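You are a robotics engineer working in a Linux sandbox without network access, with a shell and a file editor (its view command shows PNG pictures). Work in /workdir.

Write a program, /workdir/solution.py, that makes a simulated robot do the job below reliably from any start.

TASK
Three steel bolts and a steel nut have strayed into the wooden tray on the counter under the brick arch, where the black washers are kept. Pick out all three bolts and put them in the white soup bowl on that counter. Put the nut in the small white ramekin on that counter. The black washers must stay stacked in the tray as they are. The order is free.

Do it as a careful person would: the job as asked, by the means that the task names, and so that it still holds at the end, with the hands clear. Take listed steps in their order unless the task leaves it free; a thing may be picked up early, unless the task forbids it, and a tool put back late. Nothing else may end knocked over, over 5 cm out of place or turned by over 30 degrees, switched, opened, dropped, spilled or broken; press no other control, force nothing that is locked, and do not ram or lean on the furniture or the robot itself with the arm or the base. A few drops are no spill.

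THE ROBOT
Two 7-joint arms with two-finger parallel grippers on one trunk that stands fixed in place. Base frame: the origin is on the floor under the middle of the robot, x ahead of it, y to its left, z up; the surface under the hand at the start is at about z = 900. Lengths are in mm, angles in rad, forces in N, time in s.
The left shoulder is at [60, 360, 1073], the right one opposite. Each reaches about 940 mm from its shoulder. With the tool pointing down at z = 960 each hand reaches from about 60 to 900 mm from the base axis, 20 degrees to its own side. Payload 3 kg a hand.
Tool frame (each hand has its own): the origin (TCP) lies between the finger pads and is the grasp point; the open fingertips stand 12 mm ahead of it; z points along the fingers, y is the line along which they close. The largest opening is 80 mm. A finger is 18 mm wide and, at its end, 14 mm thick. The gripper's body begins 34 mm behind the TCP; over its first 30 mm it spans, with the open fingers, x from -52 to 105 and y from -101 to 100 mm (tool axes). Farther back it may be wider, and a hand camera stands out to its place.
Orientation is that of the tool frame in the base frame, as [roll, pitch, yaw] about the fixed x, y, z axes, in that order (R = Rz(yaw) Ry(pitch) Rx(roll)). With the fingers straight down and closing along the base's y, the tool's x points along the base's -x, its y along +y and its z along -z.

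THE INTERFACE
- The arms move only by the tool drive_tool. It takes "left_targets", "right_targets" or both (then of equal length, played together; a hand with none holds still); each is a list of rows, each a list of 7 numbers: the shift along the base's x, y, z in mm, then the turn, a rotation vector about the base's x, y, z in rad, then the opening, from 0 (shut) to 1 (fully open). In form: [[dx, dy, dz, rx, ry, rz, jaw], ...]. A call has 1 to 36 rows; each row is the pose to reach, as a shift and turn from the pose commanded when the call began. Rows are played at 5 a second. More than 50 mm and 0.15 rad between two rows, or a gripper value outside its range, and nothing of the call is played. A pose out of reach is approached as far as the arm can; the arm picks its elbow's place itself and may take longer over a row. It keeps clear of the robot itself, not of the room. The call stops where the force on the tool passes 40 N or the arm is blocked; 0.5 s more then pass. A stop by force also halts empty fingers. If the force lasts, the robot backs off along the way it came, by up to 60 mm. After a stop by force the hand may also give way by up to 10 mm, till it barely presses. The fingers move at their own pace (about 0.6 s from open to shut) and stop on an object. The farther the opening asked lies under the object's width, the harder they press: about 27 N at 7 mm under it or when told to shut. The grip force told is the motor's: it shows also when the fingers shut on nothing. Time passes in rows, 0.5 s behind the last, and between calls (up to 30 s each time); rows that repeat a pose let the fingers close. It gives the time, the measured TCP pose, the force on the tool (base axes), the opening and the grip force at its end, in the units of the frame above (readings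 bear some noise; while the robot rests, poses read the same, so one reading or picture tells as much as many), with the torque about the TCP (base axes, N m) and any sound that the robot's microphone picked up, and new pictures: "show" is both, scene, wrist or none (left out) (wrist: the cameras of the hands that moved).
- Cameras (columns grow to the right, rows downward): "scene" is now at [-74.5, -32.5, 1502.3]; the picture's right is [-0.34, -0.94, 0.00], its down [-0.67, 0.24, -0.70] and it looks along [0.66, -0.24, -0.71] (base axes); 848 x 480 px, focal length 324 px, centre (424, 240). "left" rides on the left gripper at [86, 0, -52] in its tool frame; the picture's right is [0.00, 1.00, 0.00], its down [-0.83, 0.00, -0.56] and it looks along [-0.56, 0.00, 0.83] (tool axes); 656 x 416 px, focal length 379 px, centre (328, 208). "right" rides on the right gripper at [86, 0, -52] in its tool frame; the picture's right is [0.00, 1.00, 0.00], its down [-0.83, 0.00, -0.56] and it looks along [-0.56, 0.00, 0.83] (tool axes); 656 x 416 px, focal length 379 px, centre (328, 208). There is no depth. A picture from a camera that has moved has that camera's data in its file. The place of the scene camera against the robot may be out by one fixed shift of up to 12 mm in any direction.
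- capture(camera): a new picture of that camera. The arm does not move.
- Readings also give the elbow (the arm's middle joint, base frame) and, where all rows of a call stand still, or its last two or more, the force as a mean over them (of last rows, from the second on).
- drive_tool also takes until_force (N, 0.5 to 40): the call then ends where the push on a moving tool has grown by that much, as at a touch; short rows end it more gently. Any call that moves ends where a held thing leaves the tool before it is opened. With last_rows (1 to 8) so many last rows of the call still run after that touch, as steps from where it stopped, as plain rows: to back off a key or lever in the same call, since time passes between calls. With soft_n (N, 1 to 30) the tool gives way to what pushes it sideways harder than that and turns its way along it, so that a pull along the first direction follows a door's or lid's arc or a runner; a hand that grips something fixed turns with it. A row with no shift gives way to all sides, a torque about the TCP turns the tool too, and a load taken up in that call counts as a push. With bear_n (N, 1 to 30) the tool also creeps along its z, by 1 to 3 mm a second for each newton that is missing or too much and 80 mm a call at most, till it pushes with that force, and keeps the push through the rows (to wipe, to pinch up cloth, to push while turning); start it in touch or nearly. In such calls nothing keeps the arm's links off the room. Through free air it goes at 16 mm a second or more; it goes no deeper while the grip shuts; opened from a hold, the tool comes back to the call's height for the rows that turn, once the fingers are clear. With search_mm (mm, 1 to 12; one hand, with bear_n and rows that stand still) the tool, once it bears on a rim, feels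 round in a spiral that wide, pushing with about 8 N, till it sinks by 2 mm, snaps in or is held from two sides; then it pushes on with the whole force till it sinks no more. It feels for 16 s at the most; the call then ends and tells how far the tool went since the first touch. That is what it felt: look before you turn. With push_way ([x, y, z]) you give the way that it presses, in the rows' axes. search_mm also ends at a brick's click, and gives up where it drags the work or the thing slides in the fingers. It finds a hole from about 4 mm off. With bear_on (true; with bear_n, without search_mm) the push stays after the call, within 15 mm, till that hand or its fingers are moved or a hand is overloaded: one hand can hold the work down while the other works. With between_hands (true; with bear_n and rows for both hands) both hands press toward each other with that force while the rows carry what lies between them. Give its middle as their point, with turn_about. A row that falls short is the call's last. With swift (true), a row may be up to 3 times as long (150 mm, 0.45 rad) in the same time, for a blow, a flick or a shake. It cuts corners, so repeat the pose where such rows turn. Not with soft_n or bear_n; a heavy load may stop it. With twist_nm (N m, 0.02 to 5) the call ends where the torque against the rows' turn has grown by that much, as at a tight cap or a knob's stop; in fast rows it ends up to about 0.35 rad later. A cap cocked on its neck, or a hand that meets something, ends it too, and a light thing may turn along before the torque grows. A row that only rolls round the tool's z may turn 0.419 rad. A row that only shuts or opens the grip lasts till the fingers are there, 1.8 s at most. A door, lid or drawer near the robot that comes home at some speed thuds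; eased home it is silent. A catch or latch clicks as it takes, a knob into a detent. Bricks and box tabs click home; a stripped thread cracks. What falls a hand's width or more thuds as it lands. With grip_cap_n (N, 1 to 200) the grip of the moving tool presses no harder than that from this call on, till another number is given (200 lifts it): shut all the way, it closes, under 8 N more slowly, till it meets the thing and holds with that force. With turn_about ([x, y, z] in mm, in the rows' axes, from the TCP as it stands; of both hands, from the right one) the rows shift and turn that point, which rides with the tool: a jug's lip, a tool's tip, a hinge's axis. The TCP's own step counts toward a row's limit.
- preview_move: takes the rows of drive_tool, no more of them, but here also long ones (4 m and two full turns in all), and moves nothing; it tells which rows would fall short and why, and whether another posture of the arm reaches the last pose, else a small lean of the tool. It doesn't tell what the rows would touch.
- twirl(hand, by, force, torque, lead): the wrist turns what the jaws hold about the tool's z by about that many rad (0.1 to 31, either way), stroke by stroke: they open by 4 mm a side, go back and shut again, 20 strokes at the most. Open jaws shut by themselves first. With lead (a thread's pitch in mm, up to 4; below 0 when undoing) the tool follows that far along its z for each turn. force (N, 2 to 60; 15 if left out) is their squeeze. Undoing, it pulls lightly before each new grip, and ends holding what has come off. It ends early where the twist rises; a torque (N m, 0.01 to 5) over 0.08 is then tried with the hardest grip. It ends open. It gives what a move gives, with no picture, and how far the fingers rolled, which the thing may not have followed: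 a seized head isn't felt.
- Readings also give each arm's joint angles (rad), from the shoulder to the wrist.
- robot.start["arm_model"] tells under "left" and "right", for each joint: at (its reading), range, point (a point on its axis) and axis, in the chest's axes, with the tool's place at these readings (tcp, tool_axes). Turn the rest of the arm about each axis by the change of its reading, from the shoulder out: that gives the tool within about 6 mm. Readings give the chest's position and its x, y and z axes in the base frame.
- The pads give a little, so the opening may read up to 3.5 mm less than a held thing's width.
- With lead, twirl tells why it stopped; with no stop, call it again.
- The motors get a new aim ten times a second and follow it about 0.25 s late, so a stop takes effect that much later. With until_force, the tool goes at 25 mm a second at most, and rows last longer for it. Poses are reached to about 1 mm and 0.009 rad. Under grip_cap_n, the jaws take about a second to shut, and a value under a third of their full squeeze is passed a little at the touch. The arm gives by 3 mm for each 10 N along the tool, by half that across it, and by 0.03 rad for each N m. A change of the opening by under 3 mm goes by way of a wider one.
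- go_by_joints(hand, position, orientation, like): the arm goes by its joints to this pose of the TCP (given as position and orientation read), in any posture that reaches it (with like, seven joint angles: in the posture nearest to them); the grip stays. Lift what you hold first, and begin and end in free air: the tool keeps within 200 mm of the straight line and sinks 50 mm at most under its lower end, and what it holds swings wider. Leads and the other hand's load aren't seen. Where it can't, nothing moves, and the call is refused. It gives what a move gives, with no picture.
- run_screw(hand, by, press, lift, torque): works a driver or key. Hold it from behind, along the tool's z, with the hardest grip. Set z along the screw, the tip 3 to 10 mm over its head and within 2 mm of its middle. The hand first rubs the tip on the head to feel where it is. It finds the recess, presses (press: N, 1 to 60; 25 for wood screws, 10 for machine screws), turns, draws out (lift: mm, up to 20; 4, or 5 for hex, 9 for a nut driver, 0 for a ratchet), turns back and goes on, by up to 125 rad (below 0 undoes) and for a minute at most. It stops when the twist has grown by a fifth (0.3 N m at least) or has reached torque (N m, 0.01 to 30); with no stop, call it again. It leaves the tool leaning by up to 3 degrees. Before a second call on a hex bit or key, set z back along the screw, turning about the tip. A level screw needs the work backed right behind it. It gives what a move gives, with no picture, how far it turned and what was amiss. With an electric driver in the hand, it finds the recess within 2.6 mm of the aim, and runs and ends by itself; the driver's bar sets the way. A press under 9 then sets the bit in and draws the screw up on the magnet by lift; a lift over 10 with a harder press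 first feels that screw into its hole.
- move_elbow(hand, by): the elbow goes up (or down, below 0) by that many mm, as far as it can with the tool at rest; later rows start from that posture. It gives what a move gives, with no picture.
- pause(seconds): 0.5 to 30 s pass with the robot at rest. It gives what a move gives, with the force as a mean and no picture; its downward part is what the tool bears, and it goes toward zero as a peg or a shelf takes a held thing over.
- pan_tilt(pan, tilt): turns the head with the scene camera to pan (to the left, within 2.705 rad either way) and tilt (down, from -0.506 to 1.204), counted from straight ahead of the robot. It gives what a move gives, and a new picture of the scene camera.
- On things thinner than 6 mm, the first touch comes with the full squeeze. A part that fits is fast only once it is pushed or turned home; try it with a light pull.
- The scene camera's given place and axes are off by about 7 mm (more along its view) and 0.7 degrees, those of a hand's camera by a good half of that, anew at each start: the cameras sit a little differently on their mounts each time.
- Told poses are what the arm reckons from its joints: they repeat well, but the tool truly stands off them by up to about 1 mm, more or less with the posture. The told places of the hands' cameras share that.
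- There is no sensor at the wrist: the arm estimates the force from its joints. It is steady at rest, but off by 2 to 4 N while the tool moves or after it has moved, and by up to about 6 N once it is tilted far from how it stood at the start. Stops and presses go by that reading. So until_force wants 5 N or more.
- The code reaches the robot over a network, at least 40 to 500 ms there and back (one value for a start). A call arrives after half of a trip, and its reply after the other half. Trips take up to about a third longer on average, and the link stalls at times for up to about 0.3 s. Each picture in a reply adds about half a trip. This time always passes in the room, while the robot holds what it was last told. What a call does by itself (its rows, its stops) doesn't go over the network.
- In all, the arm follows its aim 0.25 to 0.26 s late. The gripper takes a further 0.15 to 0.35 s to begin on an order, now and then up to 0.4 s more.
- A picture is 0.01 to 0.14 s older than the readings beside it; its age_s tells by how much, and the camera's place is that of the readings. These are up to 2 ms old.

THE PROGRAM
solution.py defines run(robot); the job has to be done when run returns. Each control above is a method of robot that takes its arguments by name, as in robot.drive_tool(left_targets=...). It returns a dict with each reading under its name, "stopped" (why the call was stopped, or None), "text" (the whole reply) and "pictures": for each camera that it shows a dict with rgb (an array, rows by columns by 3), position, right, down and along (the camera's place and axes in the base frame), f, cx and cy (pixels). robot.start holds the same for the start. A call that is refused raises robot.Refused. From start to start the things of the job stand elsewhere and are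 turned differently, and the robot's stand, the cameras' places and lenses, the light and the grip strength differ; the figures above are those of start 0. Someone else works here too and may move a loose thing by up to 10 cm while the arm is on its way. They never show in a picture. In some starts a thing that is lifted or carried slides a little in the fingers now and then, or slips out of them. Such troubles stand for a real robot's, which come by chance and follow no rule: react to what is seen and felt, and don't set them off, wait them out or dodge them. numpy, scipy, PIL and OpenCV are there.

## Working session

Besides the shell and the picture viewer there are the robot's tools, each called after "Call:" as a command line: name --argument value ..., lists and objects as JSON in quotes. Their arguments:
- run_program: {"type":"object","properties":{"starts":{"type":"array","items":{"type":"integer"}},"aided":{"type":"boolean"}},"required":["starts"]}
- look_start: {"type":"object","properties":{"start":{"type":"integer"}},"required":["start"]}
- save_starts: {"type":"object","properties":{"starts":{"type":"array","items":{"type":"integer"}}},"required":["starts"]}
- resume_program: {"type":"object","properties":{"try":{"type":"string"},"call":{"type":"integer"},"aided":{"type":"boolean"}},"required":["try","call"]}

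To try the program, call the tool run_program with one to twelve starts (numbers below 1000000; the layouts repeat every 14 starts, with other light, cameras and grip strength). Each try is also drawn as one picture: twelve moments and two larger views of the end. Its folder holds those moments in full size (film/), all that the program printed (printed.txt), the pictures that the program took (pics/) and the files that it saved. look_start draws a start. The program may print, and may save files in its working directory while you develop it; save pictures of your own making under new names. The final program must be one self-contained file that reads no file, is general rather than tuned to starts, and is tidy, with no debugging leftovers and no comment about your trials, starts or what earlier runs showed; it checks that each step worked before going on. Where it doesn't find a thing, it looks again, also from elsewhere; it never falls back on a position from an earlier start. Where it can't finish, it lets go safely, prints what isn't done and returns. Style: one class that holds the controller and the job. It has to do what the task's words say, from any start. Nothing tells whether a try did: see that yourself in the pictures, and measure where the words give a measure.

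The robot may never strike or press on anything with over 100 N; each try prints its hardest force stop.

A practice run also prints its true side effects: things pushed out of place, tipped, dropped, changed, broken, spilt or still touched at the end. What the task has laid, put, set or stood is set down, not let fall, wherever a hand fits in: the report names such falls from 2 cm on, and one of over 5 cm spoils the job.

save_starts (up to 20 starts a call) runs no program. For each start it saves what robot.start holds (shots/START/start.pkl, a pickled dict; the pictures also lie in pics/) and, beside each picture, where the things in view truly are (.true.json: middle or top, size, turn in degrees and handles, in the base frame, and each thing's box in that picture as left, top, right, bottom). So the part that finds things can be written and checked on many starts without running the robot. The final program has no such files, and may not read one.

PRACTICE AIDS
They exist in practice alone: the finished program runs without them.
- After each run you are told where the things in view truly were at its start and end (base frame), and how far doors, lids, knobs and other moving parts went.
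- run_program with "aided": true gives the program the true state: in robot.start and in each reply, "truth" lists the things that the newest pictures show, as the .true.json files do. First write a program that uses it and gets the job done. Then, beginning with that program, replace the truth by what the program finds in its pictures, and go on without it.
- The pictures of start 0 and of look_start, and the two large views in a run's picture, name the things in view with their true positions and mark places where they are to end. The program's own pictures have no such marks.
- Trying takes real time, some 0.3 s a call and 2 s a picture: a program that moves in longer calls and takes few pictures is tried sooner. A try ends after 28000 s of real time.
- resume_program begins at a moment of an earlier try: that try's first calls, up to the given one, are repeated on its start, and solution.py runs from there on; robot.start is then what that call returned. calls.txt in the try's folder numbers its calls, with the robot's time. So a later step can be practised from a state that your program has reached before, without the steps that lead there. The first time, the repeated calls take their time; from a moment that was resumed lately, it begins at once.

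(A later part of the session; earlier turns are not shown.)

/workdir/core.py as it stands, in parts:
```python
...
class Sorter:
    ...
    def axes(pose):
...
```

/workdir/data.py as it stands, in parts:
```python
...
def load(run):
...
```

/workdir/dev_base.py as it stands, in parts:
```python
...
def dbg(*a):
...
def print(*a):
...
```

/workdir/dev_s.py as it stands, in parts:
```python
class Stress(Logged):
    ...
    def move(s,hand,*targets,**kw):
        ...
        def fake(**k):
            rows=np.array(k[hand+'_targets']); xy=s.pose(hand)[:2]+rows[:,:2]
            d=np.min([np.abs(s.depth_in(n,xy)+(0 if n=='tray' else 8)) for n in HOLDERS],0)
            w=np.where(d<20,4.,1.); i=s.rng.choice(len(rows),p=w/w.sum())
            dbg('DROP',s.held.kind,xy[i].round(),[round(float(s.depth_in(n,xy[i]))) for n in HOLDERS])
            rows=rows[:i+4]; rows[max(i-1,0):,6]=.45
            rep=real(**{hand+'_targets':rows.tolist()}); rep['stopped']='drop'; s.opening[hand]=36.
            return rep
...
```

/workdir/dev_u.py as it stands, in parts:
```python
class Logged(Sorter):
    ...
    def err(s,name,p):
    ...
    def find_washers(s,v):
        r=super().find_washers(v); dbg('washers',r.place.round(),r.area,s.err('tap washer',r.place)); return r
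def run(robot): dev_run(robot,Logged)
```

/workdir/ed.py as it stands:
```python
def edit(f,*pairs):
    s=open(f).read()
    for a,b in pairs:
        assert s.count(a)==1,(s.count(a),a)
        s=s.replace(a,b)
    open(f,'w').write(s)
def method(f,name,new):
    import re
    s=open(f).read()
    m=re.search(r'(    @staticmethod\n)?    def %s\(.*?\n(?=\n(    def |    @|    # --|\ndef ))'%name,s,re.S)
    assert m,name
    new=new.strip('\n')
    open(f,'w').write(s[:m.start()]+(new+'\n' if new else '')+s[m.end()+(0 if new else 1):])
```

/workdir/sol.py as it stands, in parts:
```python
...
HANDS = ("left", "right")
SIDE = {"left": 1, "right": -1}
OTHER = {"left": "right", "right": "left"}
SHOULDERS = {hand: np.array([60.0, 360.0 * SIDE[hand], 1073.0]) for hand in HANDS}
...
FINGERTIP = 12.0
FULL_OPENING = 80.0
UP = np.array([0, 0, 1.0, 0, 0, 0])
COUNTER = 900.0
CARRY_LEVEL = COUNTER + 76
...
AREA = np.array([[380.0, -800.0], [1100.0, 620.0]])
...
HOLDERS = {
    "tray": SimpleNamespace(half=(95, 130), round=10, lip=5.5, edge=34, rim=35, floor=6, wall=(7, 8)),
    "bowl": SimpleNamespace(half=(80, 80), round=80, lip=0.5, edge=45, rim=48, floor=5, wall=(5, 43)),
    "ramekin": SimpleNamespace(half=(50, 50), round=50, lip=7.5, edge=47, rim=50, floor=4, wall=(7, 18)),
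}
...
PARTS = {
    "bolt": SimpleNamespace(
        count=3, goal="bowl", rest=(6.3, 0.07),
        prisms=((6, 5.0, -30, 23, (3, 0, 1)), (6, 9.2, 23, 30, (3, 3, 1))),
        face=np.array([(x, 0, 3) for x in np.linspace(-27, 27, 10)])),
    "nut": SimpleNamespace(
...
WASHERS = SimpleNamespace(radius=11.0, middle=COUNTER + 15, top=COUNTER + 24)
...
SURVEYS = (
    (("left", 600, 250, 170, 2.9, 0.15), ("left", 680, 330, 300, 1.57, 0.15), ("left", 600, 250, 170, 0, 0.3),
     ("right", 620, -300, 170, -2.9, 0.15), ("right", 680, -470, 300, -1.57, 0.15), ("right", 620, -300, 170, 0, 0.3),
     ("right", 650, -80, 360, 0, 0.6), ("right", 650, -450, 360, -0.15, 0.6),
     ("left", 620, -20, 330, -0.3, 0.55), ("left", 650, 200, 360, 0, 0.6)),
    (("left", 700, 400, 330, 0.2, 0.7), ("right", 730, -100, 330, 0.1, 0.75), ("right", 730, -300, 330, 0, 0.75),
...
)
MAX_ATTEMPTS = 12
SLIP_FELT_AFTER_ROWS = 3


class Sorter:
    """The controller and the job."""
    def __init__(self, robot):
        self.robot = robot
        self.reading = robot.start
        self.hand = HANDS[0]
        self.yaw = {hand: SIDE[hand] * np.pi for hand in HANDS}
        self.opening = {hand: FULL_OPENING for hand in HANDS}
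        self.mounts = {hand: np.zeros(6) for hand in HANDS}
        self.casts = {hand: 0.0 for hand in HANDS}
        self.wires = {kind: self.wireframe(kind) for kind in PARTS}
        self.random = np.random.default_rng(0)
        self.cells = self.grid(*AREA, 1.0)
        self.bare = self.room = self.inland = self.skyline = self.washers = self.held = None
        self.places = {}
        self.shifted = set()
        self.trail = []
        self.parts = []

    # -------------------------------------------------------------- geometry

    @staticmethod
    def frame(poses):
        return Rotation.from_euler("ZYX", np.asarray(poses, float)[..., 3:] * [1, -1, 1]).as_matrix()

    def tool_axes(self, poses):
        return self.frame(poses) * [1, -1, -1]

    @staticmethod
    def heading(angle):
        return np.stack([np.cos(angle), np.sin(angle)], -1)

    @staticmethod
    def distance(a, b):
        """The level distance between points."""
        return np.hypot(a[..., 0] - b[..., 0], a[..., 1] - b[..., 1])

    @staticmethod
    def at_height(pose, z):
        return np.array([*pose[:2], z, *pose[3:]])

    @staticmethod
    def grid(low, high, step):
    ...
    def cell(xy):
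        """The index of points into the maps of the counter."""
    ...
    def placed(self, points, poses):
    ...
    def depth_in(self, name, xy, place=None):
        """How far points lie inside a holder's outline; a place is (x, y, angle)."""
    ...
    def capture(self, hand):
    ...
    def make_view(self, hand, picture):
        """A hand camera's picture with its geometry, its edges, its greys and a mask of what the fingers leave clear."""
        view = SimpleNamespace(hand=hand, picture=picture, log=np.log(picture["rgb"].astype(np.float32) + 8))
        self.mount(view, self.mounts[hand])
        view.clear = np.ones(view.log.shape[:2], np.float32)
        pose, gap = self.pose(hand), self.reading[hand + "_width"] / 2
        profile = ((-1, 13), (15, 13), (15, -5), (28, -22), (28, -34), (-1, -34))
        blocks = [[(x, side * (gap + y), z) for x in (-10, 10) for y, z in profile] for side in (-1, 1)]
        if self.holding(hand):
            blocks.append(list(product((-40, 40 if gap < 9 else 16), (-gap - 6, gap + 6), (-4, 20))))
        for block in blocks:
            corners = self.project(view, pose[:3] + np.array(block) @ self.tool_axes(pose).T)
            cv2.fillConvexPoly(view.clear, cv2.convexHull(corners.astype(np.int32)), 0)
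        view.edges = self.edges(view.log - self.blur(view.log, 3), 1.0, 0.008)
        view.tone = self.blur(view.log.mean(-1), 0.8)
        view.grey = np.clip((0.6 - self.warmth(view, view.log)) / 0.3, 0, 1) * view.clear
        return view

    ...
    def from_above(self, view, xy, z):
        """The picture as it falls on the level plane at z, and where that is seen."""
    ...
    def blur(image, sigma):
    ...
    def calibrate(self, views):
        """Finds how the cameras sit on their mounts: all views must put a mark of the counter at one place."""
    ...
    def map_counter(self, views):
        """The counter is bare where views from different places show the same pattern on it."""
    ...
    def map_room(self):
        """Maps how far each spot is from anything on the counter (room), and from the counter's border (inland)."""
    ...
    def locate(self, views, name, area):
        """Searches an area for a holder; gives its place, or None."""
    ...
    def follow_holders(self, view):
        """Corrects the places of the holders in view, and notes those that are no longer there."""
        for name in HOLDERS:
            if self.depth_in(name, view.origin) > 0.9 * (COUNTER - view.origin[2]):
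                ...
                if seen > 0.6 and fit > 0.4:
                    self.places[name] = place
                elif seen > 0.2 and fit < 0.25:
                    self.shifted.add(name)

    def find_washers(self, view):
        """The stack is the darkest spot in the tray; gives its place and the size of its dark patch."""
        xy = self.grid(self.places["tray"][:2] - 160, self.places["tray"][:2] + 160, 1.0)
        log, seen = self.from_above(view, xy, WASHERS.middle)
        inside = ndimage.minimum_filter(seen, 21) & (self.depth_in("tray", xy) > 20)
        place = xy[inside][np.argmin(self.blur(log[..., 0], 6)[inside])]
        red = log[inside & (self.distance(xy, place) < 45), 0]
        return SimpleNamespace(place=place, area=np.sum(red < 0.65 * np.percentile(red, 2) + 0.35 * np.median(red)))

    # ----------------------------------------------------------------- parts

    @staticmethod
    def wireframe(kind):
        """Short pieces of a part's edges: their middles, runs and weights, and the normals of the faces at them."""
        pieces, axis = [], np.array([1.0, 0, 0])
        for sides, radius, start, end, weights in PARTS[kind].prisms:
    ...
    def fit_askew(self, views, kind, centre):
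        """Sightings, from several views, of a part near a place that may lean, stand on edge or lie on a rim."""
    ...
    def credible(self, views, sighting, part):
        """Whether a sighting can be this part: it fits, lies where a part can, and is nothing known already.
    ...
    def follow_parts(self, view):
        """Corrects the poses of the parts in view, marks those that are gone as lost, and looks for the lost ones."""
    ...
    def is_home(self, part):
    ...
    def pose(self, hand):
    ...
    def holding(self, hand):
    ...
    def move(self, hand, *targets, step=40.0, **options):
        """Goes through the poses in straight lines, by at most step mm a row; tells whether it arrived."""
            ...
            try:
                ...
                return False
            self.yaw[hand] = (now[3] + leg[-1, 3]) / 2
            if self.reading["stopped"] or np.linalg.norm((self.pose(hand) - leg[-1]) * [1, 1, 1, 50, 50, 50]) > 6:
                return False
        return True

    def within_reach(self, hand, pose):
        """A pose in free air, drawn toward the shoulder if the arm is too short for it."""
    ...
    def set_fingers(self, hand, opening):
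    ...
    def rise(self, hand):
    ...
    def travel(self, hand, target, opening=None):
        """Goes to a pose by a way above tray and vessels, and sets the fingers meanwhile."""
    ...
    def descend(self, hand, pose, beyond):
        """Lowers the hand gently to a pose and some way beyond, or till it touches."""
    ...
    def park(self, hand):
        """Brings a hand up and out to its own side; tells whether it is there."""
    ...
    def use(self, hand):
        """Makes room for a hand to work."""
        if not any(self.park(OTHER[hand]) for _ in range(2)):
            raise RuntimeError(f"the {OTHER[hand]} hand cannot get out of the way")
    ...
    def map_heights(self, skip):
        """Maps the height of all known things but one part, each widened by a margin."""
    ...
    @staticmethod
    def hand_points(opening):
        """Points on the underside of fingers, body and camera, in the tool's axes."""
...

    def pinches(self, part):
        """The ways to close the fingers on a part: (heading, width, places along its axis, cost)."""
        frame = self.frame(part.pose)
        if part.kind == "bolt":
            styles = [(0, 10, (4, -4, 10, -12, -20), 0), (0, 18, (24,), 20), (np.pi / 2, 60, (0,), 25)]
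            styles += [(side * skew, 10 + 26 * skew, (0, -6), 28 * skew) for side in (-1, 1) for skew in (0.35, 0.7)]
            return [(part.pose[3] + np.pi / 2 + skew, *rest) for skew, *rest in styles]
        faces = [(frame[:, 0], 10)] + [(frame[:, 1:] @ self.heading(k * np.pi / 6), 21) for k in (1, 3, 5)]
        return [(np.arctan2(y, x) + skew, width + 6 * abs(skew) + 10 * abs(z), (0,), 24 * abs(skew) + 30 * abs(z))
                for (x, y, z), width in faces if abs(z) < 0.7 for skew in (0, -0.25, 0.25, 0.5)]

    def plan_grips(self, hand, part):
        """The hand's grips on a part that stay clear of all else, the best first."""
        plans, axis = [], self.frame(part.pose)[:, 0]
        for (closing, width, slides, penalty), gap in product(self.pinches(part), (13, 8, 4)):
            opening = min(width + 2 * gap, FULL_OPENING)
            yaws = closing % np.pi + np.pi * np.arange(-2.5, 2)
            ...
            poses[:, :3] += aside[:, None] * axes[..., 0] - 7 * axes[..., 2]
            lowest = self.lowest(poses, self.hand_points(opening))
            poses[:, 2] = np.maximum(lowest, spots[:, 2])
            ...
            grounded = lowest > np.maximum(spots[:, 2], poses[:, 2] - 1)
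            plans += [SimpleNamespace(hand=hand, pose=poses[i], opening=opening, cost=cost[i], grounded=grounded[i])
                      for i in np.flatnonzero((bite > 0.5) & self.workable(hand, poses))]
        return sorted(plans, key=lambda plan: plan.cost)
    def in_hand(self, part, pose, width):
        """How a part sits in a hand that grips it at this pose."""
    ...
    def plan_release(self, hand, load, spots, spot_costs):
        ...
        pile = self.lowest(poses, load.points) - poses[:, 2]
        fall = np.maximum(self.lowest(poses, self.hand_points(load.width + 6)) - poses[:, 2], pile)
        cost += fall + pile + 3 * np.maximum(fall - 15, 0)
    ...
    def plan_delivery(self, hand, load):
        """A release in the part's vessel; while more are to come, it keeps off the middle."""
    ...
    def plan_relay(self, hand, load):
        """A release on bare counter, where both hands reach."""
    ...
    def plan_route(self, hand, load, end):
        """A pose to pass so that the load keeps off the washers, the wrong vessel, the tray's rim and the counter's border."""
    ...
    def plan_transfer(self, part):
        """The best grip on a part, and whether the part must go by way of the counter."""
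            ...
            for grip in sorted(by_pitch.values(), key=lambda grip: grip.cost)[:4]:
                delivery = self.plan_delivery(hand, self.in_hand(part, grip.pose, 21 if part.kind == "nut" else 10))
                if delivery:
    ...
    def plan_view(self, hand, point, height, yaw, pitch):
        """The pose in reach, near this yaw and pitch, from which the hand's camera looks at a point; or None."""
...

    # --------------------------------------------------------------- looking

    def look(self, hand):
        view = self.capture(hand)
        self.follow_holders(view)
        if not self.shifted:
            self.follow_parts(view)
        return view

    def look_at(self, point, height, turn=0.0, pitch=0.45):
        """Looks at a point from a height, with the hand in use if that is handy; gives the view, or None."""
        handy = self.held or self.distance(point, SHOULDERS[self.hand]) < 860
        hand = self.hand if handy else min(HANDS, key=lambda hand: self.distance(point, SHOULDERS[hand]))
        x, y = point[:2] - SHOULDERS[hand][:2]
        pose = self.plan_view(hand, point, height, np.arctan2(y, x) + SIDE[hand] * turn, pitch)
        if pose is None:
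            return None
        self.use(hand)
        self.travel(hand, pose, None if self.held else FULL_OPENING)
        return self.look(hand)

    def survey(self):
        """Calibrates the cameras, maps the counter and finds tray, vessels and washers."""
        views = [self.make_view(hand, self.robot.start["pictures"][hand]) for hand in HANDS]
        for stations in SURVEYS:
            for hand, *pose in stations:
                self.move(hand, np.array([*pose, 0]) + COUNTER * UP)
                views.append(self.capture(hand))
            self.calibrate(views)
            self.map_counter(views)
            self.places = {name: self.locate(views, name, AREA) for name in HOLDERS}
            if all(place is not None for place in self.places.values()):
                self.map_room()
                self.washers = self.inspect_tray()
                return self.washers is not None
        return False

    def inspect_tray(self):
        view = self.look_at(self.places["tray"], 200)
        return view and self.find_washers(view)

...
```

```bash
cd /workdir && cp sol.py sol_v1.py && cat > e1.py <<'EOF'
from ed import *
f='sol.py'
method(f,'hand_points','''
    @staticmethod
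    def hand_points(opening, width):
        """Points under fingers, body and camera, and on the fingertips' way as they shut to a width, in the tool's axes."""
        profile = [(7, FINGERTIP), (14, FINGERTIP), (16, -7), (19, -11), (22, -16), (26, -22)]
        profile += [(-inward, FINGERTIP) for inward in np.arange(0, (opening - width) / 2, 6)]
        fingers = [(x, side * (opening / 2 + y), z) for x, side in product((-9, 0, 9), (-1, 1)) for y, z in profile]
        body = [(x, y, z) for y in np.linspace(-101, 101, 27) for x, z in ((-27, -60), (-18, -34), (18, -34), (27, -60))]
        ends = [(x, y, -34) for x, y in product((-9, 0, 9), (-101, 101))]
        profile = ((-52, -80), (-52, -63), (-52, -46), (-42, -46), (-32, -46), (75, -56), (85, -50), (95, -43), (105, -37))
        fittings = [(x, y, z) for y in np.linspace(-21, 21, 5) for x, z in profile]
        return np.array(fingers + body + ends + fittings, float)
''')
method(f,'pinches','''
    def pinches(self, part):
        """The ways to shut the fingers on a part: (heading, its width before and after, places along its axis, cost)."""
        frame = self.frame(part.pose)
        if part.kind == "bolt":
            styles = [(0, 10, 10, (4, -4, 10, -12, -20), 0), (0, 18, 18, (24,), 20), (np.pi / 2, 60, 60, (0,), 25)]
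            styles += [(side * skew, 10 + 26 * skew, 10, (0, -6), 28 * skew) for side in (-1, 1) for skew in (0.35, 0.7)]
            return [(part.pose[3] + np.pi / 2 + skew, *rest) for skew, *rest in styles]
        faces = [(frame[:, 0], 10)] + [(frame[:, 1:] @ self.heading(k * np.pi / 6), 21) for k in (1, 3, 5)]
        return [(np.arctan2(y, x) + skew, width + 6 * abs(skew) + 10 * abs(z), width, (0,), 24 * abs(skew) + 30 * abs(z))
                for (x, y, z), width in faces if abs(z) < 0.7 for skew in (0, -0.25, 0.25, 0.5)]
''')
edit(f,
("""        for (closing, width, slides, penalty), gap in product(self.pinches(part), (13, 8, 4)):
            opening = min(width + 2 * gap, FULL_OPENING)""","""        for (closing, span, width, slides, penalty), gap in product(self.pinches(part), (13, 8, 4)):
            opening = min(span + 2 * gap, FULL_OPENING)"""),
("self.hand_points(opening))","self.hand_points(opening, width))"),
("self.hand_points(load.width + 6))","self.hand_points(load.width + 6, load.width))"),
("""            plans += [SimpleNamespace(hand=hand, pose=poses[i], opening=opening, cost=cost[i], grounded=grounded[i])
""","""            plans += [SimpleNamespace(hand=hand, pose=poses[i], opening=opening, width=width, cost=cost[i],
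                                      grounded=grounded[i])
"""),
('self.in_hand(part, grip.pose, 21 if part.kind == "nut" else 10)','self.in_hand(part, grip.pose, grip.width)'),
("""            if self.holding(hand):
                self.held = part
                return self.in_hand(part, self.pose(hand), self.reading[hand + "_width"])
            self.set_fingers(hand, 15)
        print(f"The fingers did not get the {part.kind}; looking again.")
""","""            width = self.reading[hand + "_width"]
            if self.holding(hand) and width < grip.width + 2.5:
                self.held = part
                return self.in_hand(part, self.pose(hand), width)
            self.set_fingers(hand, min(width + 15, grip.opening))
        print(f"The fingers did not get the {part.kind} alone; looking again.")
"""),
)
EOF
python3 e1.py; grep -n "held" sol.py; grep -h "passed its limit" runs/*/debug.txt | cut -c1-330
```

```text
83:        self.bare = self.room = self.inland = self.skyline = self.washers = self.held = None
470:        return [part for part in self.parts if not part.lost and part is not self.held]
735:        handy = self.held or self.distance(point, SHOULDERS[self.hand]) < 860
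742:        self.travel(hand, pose, None if self.held else FULL_OPENING)
823:                self.held = part
862:        part.lost, self.held = True, None
   [30 t=75.0] l 18 [674.1, 274.0, 1111.3] [3.14, -0.077, 0.21] [0.7, 1.7, -0.6] 35.6 0.0 left hand out of reach, approached as far as the arm can: row 11 (row 11: the arm would meet the other arm; short by 15.0 mm and 0.017 rad) | stops so far: 1, the hardest at 40 N | stopped in row 11 (left hand): the force on the tool passed
   [32 t=82.4] l 10 [700.4, 252.8, 1098.2] [3.048, -0.058, 0.167] [1.2, 0.0, -2.6] 35.6 0.0 left hand out of reach, approached as far as the arm can: row 3 (row 3: the arm would meet the other arm; short by 12.0 mm and 0.017 rad) | stops so far: 2, the hardest at 61 N | stopped in row 3 (right hand): the force on the tool passed
   [34 t=89.8] l 15 [709.4, 236.5, 1088.9] [3.061, -0.05, 0.501] [1.0, -0.2, -0.5] 35.6 0.0 stops so far: 3, the hardest at 61 N | stopped in row 5 (left hand): the force on the tool passed its limit at 40 N (the readings are from after the stop) (hand on the other arm)
   [36 t=97.0] l 9 [732.5, 209.3, 1076.6] [3.0, -0.005, 0.428] [2.7, -4.7, -2.1] 35.6 0.1 stops so far: 4, the hardest at 63 N | stopped in row 3 (left hand): the force on the tool passed its limit at 63 N (the readings are from after the stop) (hand on the other arm)
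   [38 t=104.0] l 7 [735.9, 209.4, 1064.8] [3.011, -0.002, 0.419] [0.1, -0.5, -1.2] 35.6 0.1 left hand out of reach, approached as far as the arm can: row 3 (row 3: the arm would meet the other arm; short by 20.0 mm and 0.052 rad) | stops so far: 5, the hardest at 63 N | stopped in row 3 (left hand): the force on the tool passed
   [105 t=267.0] r 21 [733.7, -37.7, 1055.7] [-3.129, -0.356, -0.089] [-0.7, -0.2, -0.6] 36.1 0.0 stops so far: 6, the hardest at 63 N | stopped in row 17 (right hand): the force on the tool passed its limit at 40 N (the readings are from after the stop)
```

```bash
cd /workdir && cat > e2.py <<'EOF'
from ed import *
f='sol.py'
s=open(f).read()
i=s.index("    # --------------------------------------------------------------- looking")
s=s[:i]+'''    # --------------------------------------------------------------- looking

    def look(self):
        view = self.capture(self.hand)
        self.follow_holders(view)
        if not self.shifted:
            self.follow_parts(view)
        return view

    def look_at(self, point, height, turn=0.0, pitch=0.45):
        """Looks at a point from a height, with the hand in use if that is handy; gives the view, or None."""
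        handy = self.load or self.distance(point, SHOULDERS[self.hand]) < 860
        hand = self.hand if handy else min(HANDS, key=lambda hand: self.distance(point, SHOULDERS[hand]))
        x, y = point[:2] - SHOULDERS[hand][:2]
        pose = self.plan_view(hand, point, height, np.arctan2(y, x) + SIDE[hand] * turn, pitch)
        if pose is None:
            return None
        self.use(hand)
        self.travel(hand, pose, None if self.load else FULL_OPENING)
        return self.look()

    def survey(self):
        """Calibrates the cameras, maps the counter and finds the tray and the vessels."""
        views = [self.make_view(hand, self.robot.start["pictures"][hand]) for hand in HANDS]
        for stations in SURVEYS:
            for hand, *pose in stations:
                arrived = self.move(hand, np.array([*pose, 0]) + COUNTER * UP)
                views.append(self.capture(hand))
                if not arrived:
                    self.use(OTHER[hand])
            self.calibrate(views)
            self.map_counter(views)
            self.places = {name: self.locate(views, name, AREA) for name in HOLDERS}
            missing = [name for name in HOLDERS if self.places[name] is None]
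            if not missing:
                self.map_room()
                return
        raise RuntimeError(f"the {' and the '.join(missing)} could not be found")

    def take_stock(self):
        """Finds the washers and the parts in the tray."""
        views = (self.look_at(self.places["tray"], height) for height in (200, 280))
        view = next((view for view in views if self.find_washers(view)), None)
        if view is None:
            raise RuntimeError("the washers could not be found")
        self.washers, middle = self.find_washers(view), self.places["tray"]
        for kind, shape in PARTS.items():
            guess = [*middle[:2], self.floor(middle) + shape.rest[0], 0, shape.rest[1], 0]
            self.parts += [SimpleNamespace(kind=kind, pose=np.array(guess), lost=True, attempts=0, failed_grips=[])
                           for _ in range(shape.count)]
        self.follow_parts(view)

    def find_holder(self, name):
        """Finds a holder again that seems to have been moved; what lay in it has gone along."""
        print(f"The {name} is not seen where it was; looking for it.")
        old, views = self.places[name], []
        for height, turn, pitch in ((200, 0, 0.5), (260, 0.6, 0.3), (330, 0, 0.6), (330, 1.2, 0.3)):
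            views += filter(None, [self.look_at(old, height, turn, pitch)])
            new = self.locate(views, name, old[:2] + [[-height], [height]]) if len(views) > 1 else None
            if new is not None:
                break
        else:
            raise RuntimeError(f"the {name} could not be found again")
        if self.distance(new, old) < 5:
            self.least_fit[name] /= 2
        for part in self.parts:
            part.pose[:2] += (new - old)[:2] * (self.depth_in(name, part.pose, old) > 0)
        self.places[name] = new
        self.shifted.discard(name)
        self.map_room()
        if name == "tray":
            self.washers = self.find_washers(views[-1]) or self.washers

    def find_holders(self):
        for name in HOLDERS:
            if name in self.shifted:
                self.find_holder(name)

    def search(self, part):
        """Looks for a lost part from several sides, first where it was last and then further around."""
        print(f"Looking for a {part.kind}.")
        spots = part.pose[:2] + np.vstack([[0, 0], 160 * self.heading(part.attempts + np.arange(6) * np.pi / 3)])
        for spot in spots[(self.inland[self.cell(spots)] > 0) | (np.arange(7) == 0)]:
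            views = []
            for height, turn, pitch in ((170, 0, 0.5), (130, 0, 0.85), (130, 1.5, 0.2)):
                views += filter(None, [self.look_at(spot, height, turn, pitch)])
                if self.shifted or not (part.lost or part.attempts > 3):
                    return
            for sighting in self.fit_askew(views, part.kind, spot) if len(views) > 1 else ():
                if sighting.fit > 0.5 and self.credible(views, sighting, part):
                    part.pose, part.lost = sighting.pose, False
                    break
            if not part.lost:
                return
        part.attempts += MAX_ATTEMPTS // 2

    # ------------------------------------------------------------------- job

    def pick(self, part, grip):
        """Looks once more from just above the part and grips it; tells whether it is in the hand."""
        hand, planned, face = grip.hand, part.pose.copy(), PARTS[part.kind].face
        self.use(hand)
        if not self.travel(hand, grip.pose + 45 * UP, grip.opening):
            part.failed_grips.append(grip.pose)
            return False
        self.look()
        moved = self.distance(self.placed(face, part.pose), self.placed(face, planned)).max() > 6
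        if moved or part.lost or self.shifted:
            print(f"The {part.kind} does not lie as planned for; starting over.")
            return False
        target = grip.pose + np.pad((part.pose - planned)[:2], (0, 4))
        if self.move(hand, target + 35 * UP):
            self.descend(hand, target, 12 if grip.grounded else 1.6)
        if self.pose(hand)[2] < target[2] + 3:
            self.move(hand, self.at_height(target, self.pose(hand)[2] + 1.6))
            self.set_fingers(hand, 0)
            width = self.reading[hand + "_width"]
            if self.holding(hand) and width < grip.width + 2.5:
                self.load = self.in_hand(part, self.pose(hand), width)
                return True
            self.set_fingers(hand, min(width + 15, grip.opening))
        print(f"The fingers did not get the {part.kind}, or not it alone; looking again.")
        part.failed_grips.append(target)
        part.lost = True
        return False

    def set_down(self, relay):
        """Carries the load to its vessel or to the counter, checks the place from above and lets go down there."""
        hand, load, goal = self.hand, self.load, PARTS[self.load.part.kind].goal
        for _ in range(6):
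            risen = self.rise(hand)
            if not self.holding(hand):
                return False
            if not risen:
                continue
            self.find_holders()
            self.map_heights(load.part)
            plan = (None if relay else self.plan_delivery(hand, load)) or self.plan_relay(hand, load)
            if plan is None or not self.holding(hand):
                return False
            above, planned = self.at_height(plan.pose, CARRY_LEVEL), self.places[goal]
            if not self.move(hand, self.plan_route(hand, load, above), above, step=25):
                continue
            self.follow_holders(self.capture(hand))
            shift = np.pad((self.places[goal] - planned)[:2], (0, 4))
            if self.shifted or not self.move(hand, above + shift - 5 * UP) or not self.holding(hand):
                continue
            self.descend(hand, plan.pose + shift, 0)
            if self.holding(hand) and self.pose(hand)[2] - plan.pose[2] < max(35 - plan.fall, 4):
                self.release(plan.pile - 2)
                return True
        return False

    def release(self, pile=0.0):
        self.set_fingers(self.hand, self.reading[self.hand + "_width"] + 7)
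        self.note_landing(self.pose(self.hand), pile)

    def note_landing(self, pose, pile=0.0):
        """Notes where to expect the load, which left the hand at this pose; it counts as lost till it is seen."""
        part, axes = self.load.part, self.tool_axes(pose)
        middle, frame = pose[:3] + axes @ self.load.middle, axes @ self.load.frame
        (height, slope), yaw = PARTS[part.kind].rest, np.arctan2(-frame[0, 1], frame[1, 1])
        part.pose = np.array([*middle[:2], self.floor(middle) + height + pile, yaw, slope, 0])
        part.lost, self.load = True, None

    def let_go(self):
        """Sets the load down on bare counter, or failing that where the hand is."""
        self.map_heights(self.load.part)
        plan = self.plan_relay(self.hand, self.load)
        if plan:
            self.travel(self.hand, self.at_height(plan.pose, CARRY_LEVEL))
        self.descend(self.hand, self.at_height(self.pose(self.hand), COUNTER + FINGERTIP + 3), 0)
        self.release()

    def transfer(self, part):
        """Takes a part to its vessel or to the other hand's reach, and looks where it has come to lie."""
        grip, relay = self.plan_transfer(part)
        if grip is None:
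            print(f"No safe grip on the {part.kind} was found; looking at it again.")
            part.lost = True
            return
        if not self.pick(part, grip):
            return
        if not self.set_down(relay):
            if self.holding(self.hand):
                self.let_go()
            else:
                print(f"The {part.kind} slipped out of the fingers.")
                row = np.argmin(np.linalg.norm(self.trail - self.pose(self.hand), axis=1))
                self.note_landing(self.trail[max(row - SLIP_FELT_AFTER_ROWS, 0)])
        pose = self.plan_view(self.hand, part.pose, 110, self.pose(self.hand)[3], 0.4)
        if pose is not None and self.travel(self.hand, pose, FULL_OPENING):
            self.look()

    def unfinished(self):
        return [part for part in self.parts if part.lost or not self.is_home(part)]

    def order(self, part):
        """Parts are taken from the bowl's side on; one that gives trouble waits till the others are out of the way."""
        return part.attempts // 4, not part.attempts, self.distance(part.pose, self.places["bowl"])

    def sort_parts(self):
        while True:
            self.find_holders()
            todo = [part for part in self.unfinished() if part.attempts < MAX_ATTEMPTS]
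            if not todo:
                return
            part = min(todo, key=self.order)
            if part.lost:
                self.search(part)
            if not part.lost and not self.shifted and not self.is_home(part):
                self.transfer(part)
            part.attempts += 1

    def check_washers(self):
        now = self.find_washers(self.look_at(self.places["tray"], 200))
        if not now or now.area > 1.5 * self.washers.area or self.distance(now.place, self.washers.place) > 15:
            raise RuntimeError("the washers were not seen to stand as they did")

    def work(self):
        faults = []
        try:
            self.survey()
            self.take_stock()
            self.sort_parts()
            for shape in PARTS.values():
                self.look_at(self.places[shape.goal], 130)
            self.sort_parts()
            self.check_washers()
        except (RuntimeError, self.robot.Refused) as error:
            faults.append(str(error) if self.parts else f"{error}, so nothing was moved")
        if self.load:
            self.let_go()
        for hand in (self.hand, OTHER[self.hand]):
            self.park(hand)
        faults += [f"a {part.kind} {'was not seen' if part.lost else 'is not'} in the {PARTS[part.kind].goal}"
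                   for part in self.unfinished()]
        print(f"Not done: {'; '.join(faults)}." if faults else "Done: the bolts and the nut are in their vessels.")


def run(robot):
    Sorter(robot).work()
'''
open(f,'w').write(s)
edit(f,
("self.washers = self.held = None\n","self.washers = self.load = None\n"),
("        self.shifted = set()\n","        self.least_fit = {name: 0.25 for name in HOLDERS}\n        self.shifted = set()\n        self.knocks = 0\n"),
("if not part.lost and part is not self.held]","if not part.lost and not (self.load and part is self.load.part)]"),
("elif seen > 0.2 and fit < 0.25:","elif seen > 0.2 and fit < self.least_fit[name]:"),
("MAX_ATTEMPTS = 12\n","MAX_ATTEMPTS = 12\nMAX_KNOCKS = 2\n"),
("""            self.yaw[hand] = (now[3] + leg[-1, 3]) / 2
""","""            self.yaw[hand] = (now[3] + leg[-1, 3]) / 2
            if self.reading["stopped"] and not options and (not self.load or self.holding(hand)):
                self.knocks += 1
                if self.knocks == MAX_KNOCKS:
                    raise RuntimeError(f"something keeps stopping the {hand} hand")
"""),
)
method(f,'find_washers','''
    def find_washers(self, view):
        """The stack is the darkest spot in the tray; gives its place and the size of its dark patch, or None."""
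        if view is None:
            return None
        xy = self.grid(self.places["tray"][:2] - 160, self.places["tray"][:2] + 160, 1.0)
        log, seen = self.from_above(view, xy, WASHERS.middle)
        floor = self.depth_in("tray", xy) > 20
        inside = ndimage.minimum_filter(seen, 21) & floor
        if inside.sum() < 0.5 * floor.sum():
            return None
        place = xy[inside][np.argmin(self.blur(log[..., 0], 6)[inside])]
        red = log[inside & (self.distance(xy, place) < 45), 0]
        return SimpleNamespace(place=place, area=np.sum(red < 0.65 * np.percentile(red, 2) + 0.35 * np.median(red)))
''')
EOF
python3 e2.py; sed -i 's/s\.held\.kind/s.load.part.kind/; s/s\.held/s.load/' dev_s.py dev_u.py
python3 - <<'EOF'
from ed import *
edit('dev_u.py',("dbg('washers',r.place.round(),r.area,s.err('tap washer',r.place))","dbg('washers',r and (r.place.round(),r.area,s.err('tap washer',r.place)))"))
EOF
grep -h "held thing left" runs/*/debug.txt | cut -c1-200
```

```text
   [26 t=47.8] r 5 [655.6, 34.0, 978.3] [-3.138, -0.002, 0.003] [0.9, -1.6, 0.8] 0.0 29.8 stopped in row 5 (right hand): the held thing left the tool
   [53 t=123.5] l 15 [620.8, -115.2, 978.3] [-3.138, -0.099, 0.278] [-0.1, -2.4, 2.3] 0.0 19.5 stopped in row 15 (left hand): the held thing left the tool
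   [123 t=267.1] r 5 [686.7, 85.9, 975.6] [-3.138, 0.003, 0.347] [1.5, -2.0, 1.5] 0.0 21.4 stopped in row 5 (right hand): the held thing left the tool
   [51 t=111.9] r 17 [648.4, -200.9, 976.1] [-3.14, -0.058, 0.002] [0.8, -0.2, 1.5] 0.0 28.2 stopped in row 10 (right hand): the held thing left the tool
   [34 t=75.7] r 9 [714.0, -143.4, 975.9] [-3.14, -0.005, -0.127] [0.2, -0.6, 0.6] 0.0 30.8 stopped in row 8 (right hand): the held thing left the tool
   [62 t=153.8] r 7 [758.8, -182.9, 975.9] [-3.14, 0.202, -1.499] [-0.5, 1.1, -0.3] 0.0 22.6 stopped in row 7 (right hand): the held thing left the tool
```

```bash
cd /workdir && python3 - <<'EOF'
from ed import *
edit('sol.py',
("""            if self.reading["stopped"] and not options and (not self.load or self.holding(hand)):
                self.knocks += 1
                if self.knocks == MAX_KNOCKS:
                    raise RuntimeError(f"something keeps stopping the {hand} hand")
""","""            if self.reading["stopped"] and not options and (not self.load or self.holding(hand)):
                self.knocks += 1
"""),
('''        """Makes room for a hand to work."""
''','''        """Makes room for a hand to work, if it is safe to go on."""
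        if self.knocks >= MAX_KNOCKS:
            raise RuntimeError("something unseen keeps stopping the hands")
'''),
("""            risen = self.rise(hand)
""","""            self.use(hand)
            risen = self.rise(hand)
"""))
EOF
cat sol.py dev_base.py dev_u.py dev_s.py > solution.py; python3 -m pyflakes sol.py 2>&1 | head; python3 -c "import solution"
```

```text
python3.13: No module named pyflakes
```

Call:
run_program --starts '[31,38,41,30,32,34]' --aided true

```text
start 31: the program ran to its end; ended at 311 s after 145 calls; force stops 0; side effects: none; picture: runs/011_start31/film.png
truly, at the start (base frame, mm): bolt middle [782.0, 205.0, 912.0], turned 180.0 degrees; soup bowl middle [645.0, -167.0, 924.0], turned -129.0 degrees; bolt middle [702.0, 85.0, 912.0], turned 180.0 degrees; bolt middle [782.0, 85.0, 912.0], turned 180.0 degrees; nut middle [702.0, 205.0, 911.0], turned 180.0 degrees; ramekin middle [641.0, -364.0, 925.0], turned 74.0 degrees; tap washer middle [742.0, 145.0, 909.0], turned 180.0 degrees; tap washer middle [742.0, 145.0, 915.0], turned 180.0 degrees; tap washer middle [742.0, 145.0, 921.0], turned 180.0 degrees; batter jug middle [659.0, 452.0, 955.0], turned 150.0 degrees; fruit tray middle [742.0, 145.0, 917.0], turned 180.0 degrees; wafer iron switch middle [860.0, 382.0, 927.0], turned to -11.0 degrees (shut -11.0, open 11.0); wafer iron lid middle [986.0, 370.0, 977.0], turned to -0.0 degrees (shut 0.0, open 92.0); blender dial middle [920.0, -493.0, 987.0], turned to 0.0 degrees (shut 0.0, open 100.0)
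truly, at the end (base frame, mm): bolt middle [645.0, -172.0, 911.0], turned -173.0 degrees; soup bowl middle [645.0, -167.0, 924.0], turned -129.0 degrees; bolt middle [645.0, -152.0, 911.0], turned -174.0 degrees; bolt middle [644.0, -187.0, 911.0], turned 180.0 degrees; nut middle [642.0, -367.0, 909.0], turned -99.0 degrees; ramekin middle [641.0, -364.0, 925.0], turned 74.0 degrees; tap washer middle [742.0, 145.0, 921.0], turned 180.0 degrees; batter jug middle [659.0, 452.0, 955.0], turned 150.0 degrees; air fryer heat knob middle [880.0, -763.0, 1135.0], turned to 0.0 degrees (shut 0.0, open 150.0)
truly, parts that move: wafer iron switch turns from -11 (shut) to 11 (open) degrees: -11 at the start, -11 to -11 on the way, -11 at the end; wafer iron lid turns from 0 (shut) to 92 (open) degrees: -0 at the start, -0 to -0 on the way, -0 at the end; blender dial turns from 0 (shut) to 100 (open) degrees: 0 at the start, 0 to 0 on the way, 0 at the end; air fryer heat knob turns from 0 (shut) to 150 (open) degrees: 0 at the start, 0 to 0 on the way, 0 at the end; air fryer timer turns from 0 (shut) to 240 (open) degrees: 0 at the start, 0 to 0 on the way, 0 at the end
Done: the bolts and the nut are in their vessels.

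start 38: the program ran to its end; ended at 309 s after 143 calls; force stops 0; side effects: bolt was dropped, not set down; bolt was let fall 5 cm into its place; picture: runs/011_start38/film.png
truly, at the start (base frame, mm): bolt middle [832.0, 155.0, 912.0], turned 180.0 degrees; soup bowl middle [853.0, -208.0, 924.0], turned 98.0 degrees; bolt middle [752.0, 35.0, 912.0], turned 180.0 degrees; bolt middle [832.0, 35.0, 912.0], turned 180.0 degrees; nut middle [752.0, 155.0, 911.0], turned -180.0 degrees; ramekin middle [829.0, -484.0, 925.0], turned -138.0 degrees; tap washer middle [792.0, 95.0, 909.0], turned -180.0 degrees; tap washer middle [792.0, 95.0, 915.0], turned 180.0 degrees; tap washer middle [792.0, 95.0, 921.0], turned 180.0 degrees
truly, at the end (base frame, mm): bolt middle [837.0, -218.0, 918.0], turned -164.0 degrees; soup bowl middle [853.0, -208.0, 924.0], turned 98.0 degrees; bolt middle [860.0, -227.0, 911.0], turned -156.0 degrees; bolt middle [842.0, -203.0, 911.0], turned -129.0 degrees; ramekin middle [829.0, -484.0, 925.0], turned -138.0 degrees; tap washer middle [793.0, 95.0, 921.0], turned -180.0 degrees; batter jug middle [709.0, 402.0, 955.0], turned 150.0 degrees
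truly, parts that move: wafer iron switch turns from -11 (shut) to 11 (open) degrees: -11 at the start, -11 to -11 on the way, -11 at the end; wafer iron lid turns from 0 (shut) to 92 (open) degrees: -0 at the start, -0 to -0 on the way, -0 at the end; air fryer heat knob turns from 0 (shut) to 150 (open) degrees: 0 at the start, 0 to 0 on the way, 0 at the end; air fryer basket slides from 0 (shut) to 160 (open) mm: 0 at the start, 0 to 0 on the way, 0 at the end
Done: the bolts and the nut are in their vessels.

start 41: the program ran to its end; ended at 1218 s after 397 calls; force stops 0; side effects: bolt on the floor; bolt was dropped, not set down; bolt was let fall 6 cm into its place; picture: runs/011_start41/film.png
truly, at the start (base frame, mm): bolt middle [782.0, 155.0, 912.0], turned 180.0 degrees; soup bowl middle [612.0, -156.0, 924.0], turned -12.0 degrees; bolt middle [702.0, 35.0, 912.0], turned 180.0 degrees; bolt middle [782.0, 35.0, 912.0], turned 180.0 degrees; nut middle [702.0, 155.0, 911.0], turned 180.0 degrees; ramekin middle [623.0, -404.0, 925.0], turned 130.0 degrees; tap washer middle [742.0, 95.0, 909.0], turned 180.0 degrees; tap washer middle [742.0, 95.0, 915.0], turned 180.0 degrees; tap washer middle [742.0, 95.0, 921.0], turned 180.0 degrees; fruit tray middle [742.0, 95.0, 917.0], turned 180.0 degrees; batter jug middle [659.0, 402.0, 955.0], turned 150.0 degrees; wafer iron switch middle [860.0, 332.0, 927.0], turned to -11.0 degrees (shut -11.0, open 11.0)
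truly, at the end (base frame, mm): bolt middle [-82.0, 531.0, 6.0], turned -128.0 degrees; soup bowl middle [612.0, -156.0, 924.0], turned -12.0 degrees; bolt middle [606.0, -162.0, 911.0], turned -129.0 degrees; bolt middle [598.0, -175.0, 919.0], turned 142.0 degrees; ramekin middle [623.0, -404.0, 925.0], turned 130.0 degrees; tap washer middle [736.0, 95.0, 921.0], turned -179.0 degrees; batter jug middle [659.0, 402.0, 955.0], turned 150.0 degrees
truly, parts that move: wafer iron switch turns from -11 (shut) to 11 (open) degrees: -11 at the start, -11 to -11 on the way, -11 at the end; wafer iron lid turns from 0 (shut) to 92 (open) degrees: -0 at the start, -0 to -0 on the way, -0 at the end; blender dial turns from 0 (shut) to 100 (open) degrees: 0 at the start, 0 to 0 on the way, 0 at the end; air fryer heat knob turns from 0 (shut) to 150 (open) degrees: 0 at the start, 0 to 0 on the way, 0 at the end
Not done: a bolt was not seen in the bowl; a nut was not seen in the ramekin.

start 30: the program ran to its end; ended at 381 s after 162 calls; force stops 0; side effects: none; picture: runs/011_start30/film.png
truly, at the start (base frame, mm): bolt middle [782.0, 255.0, 912.0], turned 180.0 degrees; soup bowl middle [789.0, -87.0, 924.0], turned -104.0 degrees; bolt middle [702.0, 135.0, 912.0], turned 180.0 degrees; bolt middle [782.0, 135.0, 912.0], turned 180.0 degrees; nut middle [702.0, 255.0, 911.0], turned 180.0 degrees; ramekin middle [730.0, -296.0, 925.0], turned 91.0 degrees; tap washer middle [742.0, 195.0, 909.0], turned 180.0 degrees; tap washer middle [742.0, 195.0, 915.0], turned 180.0 degrees; tap washer middle [742.0, 195.0, 921.0], turned 180.0 degrees; batter jug middle [659.0, 502.0, 955.0], turned 150.0 degrees; fruit tray middle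 [742.0, 195.0, 917.0], turned 180.0 degrees
truly, at the end (base frame, mm): bolt middle [789.0, -88.0, 911.0], turned 172.0 degrees; soup bowl middle [789.0, -87.0, 924.0], turned -104.0 degrees; bolt middle [787.0, -103.0, 911.0], turned 163.0 degrees; bolt middle [786.0, -73.0, 911.0], turned -179.0 degrees; nut middle [731.0, -296.0, 914.0], turned 111.0 degrees; ramekin middle [730.0, -296.0, 925.0], turned 91.0 degrees; tap washer middle [742.0, 195.0, 921.0], turned 180.0 degrees; batter jug middle [659.0, 502.0, 955.0], turned 150.0 degrees; air fryer heat knob middle [880.0, -713.0, 1135.0], turned to 0.0 degrees (shut 0.0, open 150.0); air fryer timer middle [850.0, -779.0, 1135.0], turned to 0.0 degrees (shut 0.0, open 240.0)
truly, parts that move: wafer iron switch turns from -11 (shut) to 11 (open) degrees: -11 at the start, -11 to -11 on the way, -11 at the end; wafer iron lid turns from 0 (shut) to 92 (open) degrees: -0 at the start, -0 to -0 on the way, -0 at the end; blender dial turns from 0 (shut) to 100 (open) degrees: 0 at the start, 0 to 0 on the way, 0 at the end; air fryer heat knob turns from 0 (shut) to 150 (open) degrees: 0 at the start, 0 to 0 on the way, 0 at the end; air fryer timer turns from 0 (shut) to 240 (open) degrees: 0 at the start, 0 to 0 on the way, 0 at the end
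Done: the bolts and the nut are in their vessels.

start 32: the program ran to its end; ended at 369 s after 145 calls; force stops 0; side effects: none; picture: runs/011_start32/film.png
truly, at the start (base frame, mm): bolt middle [832.0, 155.0, 912.0], turned 180.0 degrees; soup bowl middle [642.0, -182.0, 924.0], turned -89.0 degrees; bolt middle [752.0, 35.0, 912.0], turned 180.0 degrees; bolt middle [832.0, 35.0, 912.0], turned 180.0 degrees; nut middle [752.0, 155.0, 911.0], turned 180.0 degrees; ramekin middle [847.0, -207.0, 925.0], turned 12.0 degrees; tap washer middle [792.0, 95.0, 909.0], turned 180.0 degrees; tap washer middle [792.0, 95.0, 915.0], turned 180.0 degrees; tap washer middle [792.0, 95.0, 921.0], turned 180.0 degrees; batter jug middle [709.0, 402.0, 955.0], turned 150.0 degrees; fruit tray middle [792.0, 95.0, 917.0], turned 180.0 degrees
truly, at the end (base frame, mm): bolt middle [638.0, -191.0, 911.0], turned -157.0 degrees; soup bowl middle [642.0, -182.0, 924.0], turned -89.0 degrees; bolt middle [633.0, -175.0, 911.0], turned -144.0 degrees; bolt middle [650.0, -201.0, 911.0], turned -157.0 degrees; ramekin middle [847.0, -207.0, 925.0], turned 12.0 degrees; tap washer middle [792.0, 95.0, 921.0], turned 180.0 degrees; batter jug middle [709.0, 402.0, 955.0], turned 150.0 degrees
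truly, parts that move: wafer iron switch turns from -11 (shut) to 11 (open) degrees: -11 at the start, -11 to -11 on the way, -11 at the end; wafer iron lid turns from 0 (shut) to 92 (open) degrees: -0 at the start, -0 to -0 on the way, -0 at the end; blender dial turns from 0 (shut) to 100 (open) degrees: 0 at the start, 0 to 0 on the way, 0 at the end; air fryer heat knob turns from 0 (shut) to 150 (open) degrees: 0 at the start, 0 to 0 on the way, 0 at the end
Done: the bolts and the nut are in their vessels.

start 34: the program ran to its end; ended at 386 s after 151 calls; force stops 0; side effects: none; picture: runs/011_start34/film.png
truly, at the start (base frame, mm): bolt middle [782.0, 205.0, 912.0], turned 180.0 degrees; soup bowl middle [835.0, -199.0, 924.0], turned 89.0 degrees; bolt middle [702.0, 85.0, 912.0], turned 180.0 degrees; bolt middle [782.0, 85.0, 912.0], turned 180.0 degrees; nut middle [702.0, 205.0, 911.0], turned -180.0 degrees; ramekin middle [780.0, -382.0, 925.0], turned 89.0 degrees; tap washer middle [742.0, 145.0, 909.0], turned -180.0 degrees; tap washer middle [742.0, 145.0, 915.0], turned 180.0 degrees; tap washer middle [742.0, 145.0, 921.0], turned 180.0 degrees; batter jug middle [659.0, 452.0, 955.0], turned 150.0 degrees; fruit tray middle [742.0, 145.0, 917.0], turned -180.0 degrees; wafer iron switch middle [860.0, 382.0, 927.0], turned to -11.0 degrees (shut -11.0, open 11.0)
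truly, at the end (base frame, mm): bolt middle [828.0, -197.0, 911.0], turned -173.0 degrees; soup bowl middle [835.0, -199.0, 924.0], turned 88.0 degrees; bolt middle [834.0, -182.0, 911.0], turned -174.0 degrees; bolt middle [834.0, -211.0, 911.0], turned 178.0 degrees; ramekin middle [780.0, -382.0, 925.0], turned 88.0 degrees; tap washer middle [742.0, 145.0, 921.0], turned -180.0 degrees; batter jug middle [659.0, 452.0, 955.0], turned 150.0 degrees; air fryer heat knob middle [880.0, -762.0, 1135.0], turned to 0.0 degrees (shut 0.0, open 150.0)
truly, parts that move: wafer iron switch turns from -11 (shut) to 11 (open) degrees: -11 at the start, -11 to -11 on the way, -11 at the end; wafer iron lid turns from 0 (shut) to 92 (open) degrees: -0 at the start, -0 to -0 on the way, -0 at the end; blender dial turns from 0 (shut) to 100 (open) degrees: 0 at the start, 0 to 0 on the way, 0 at the end; air fryer heat knob turns from 0 (shut) to 150 (open) degrees: 0 at the start, 0 to 0 on the way, 0 at the end; air fryer timer turns from 0 (shut) to 240 (open) degrees: 0 at the start, 0 to 0 on the way, 0 at the end
Done: the bolts and the nut are in their vessels.
```

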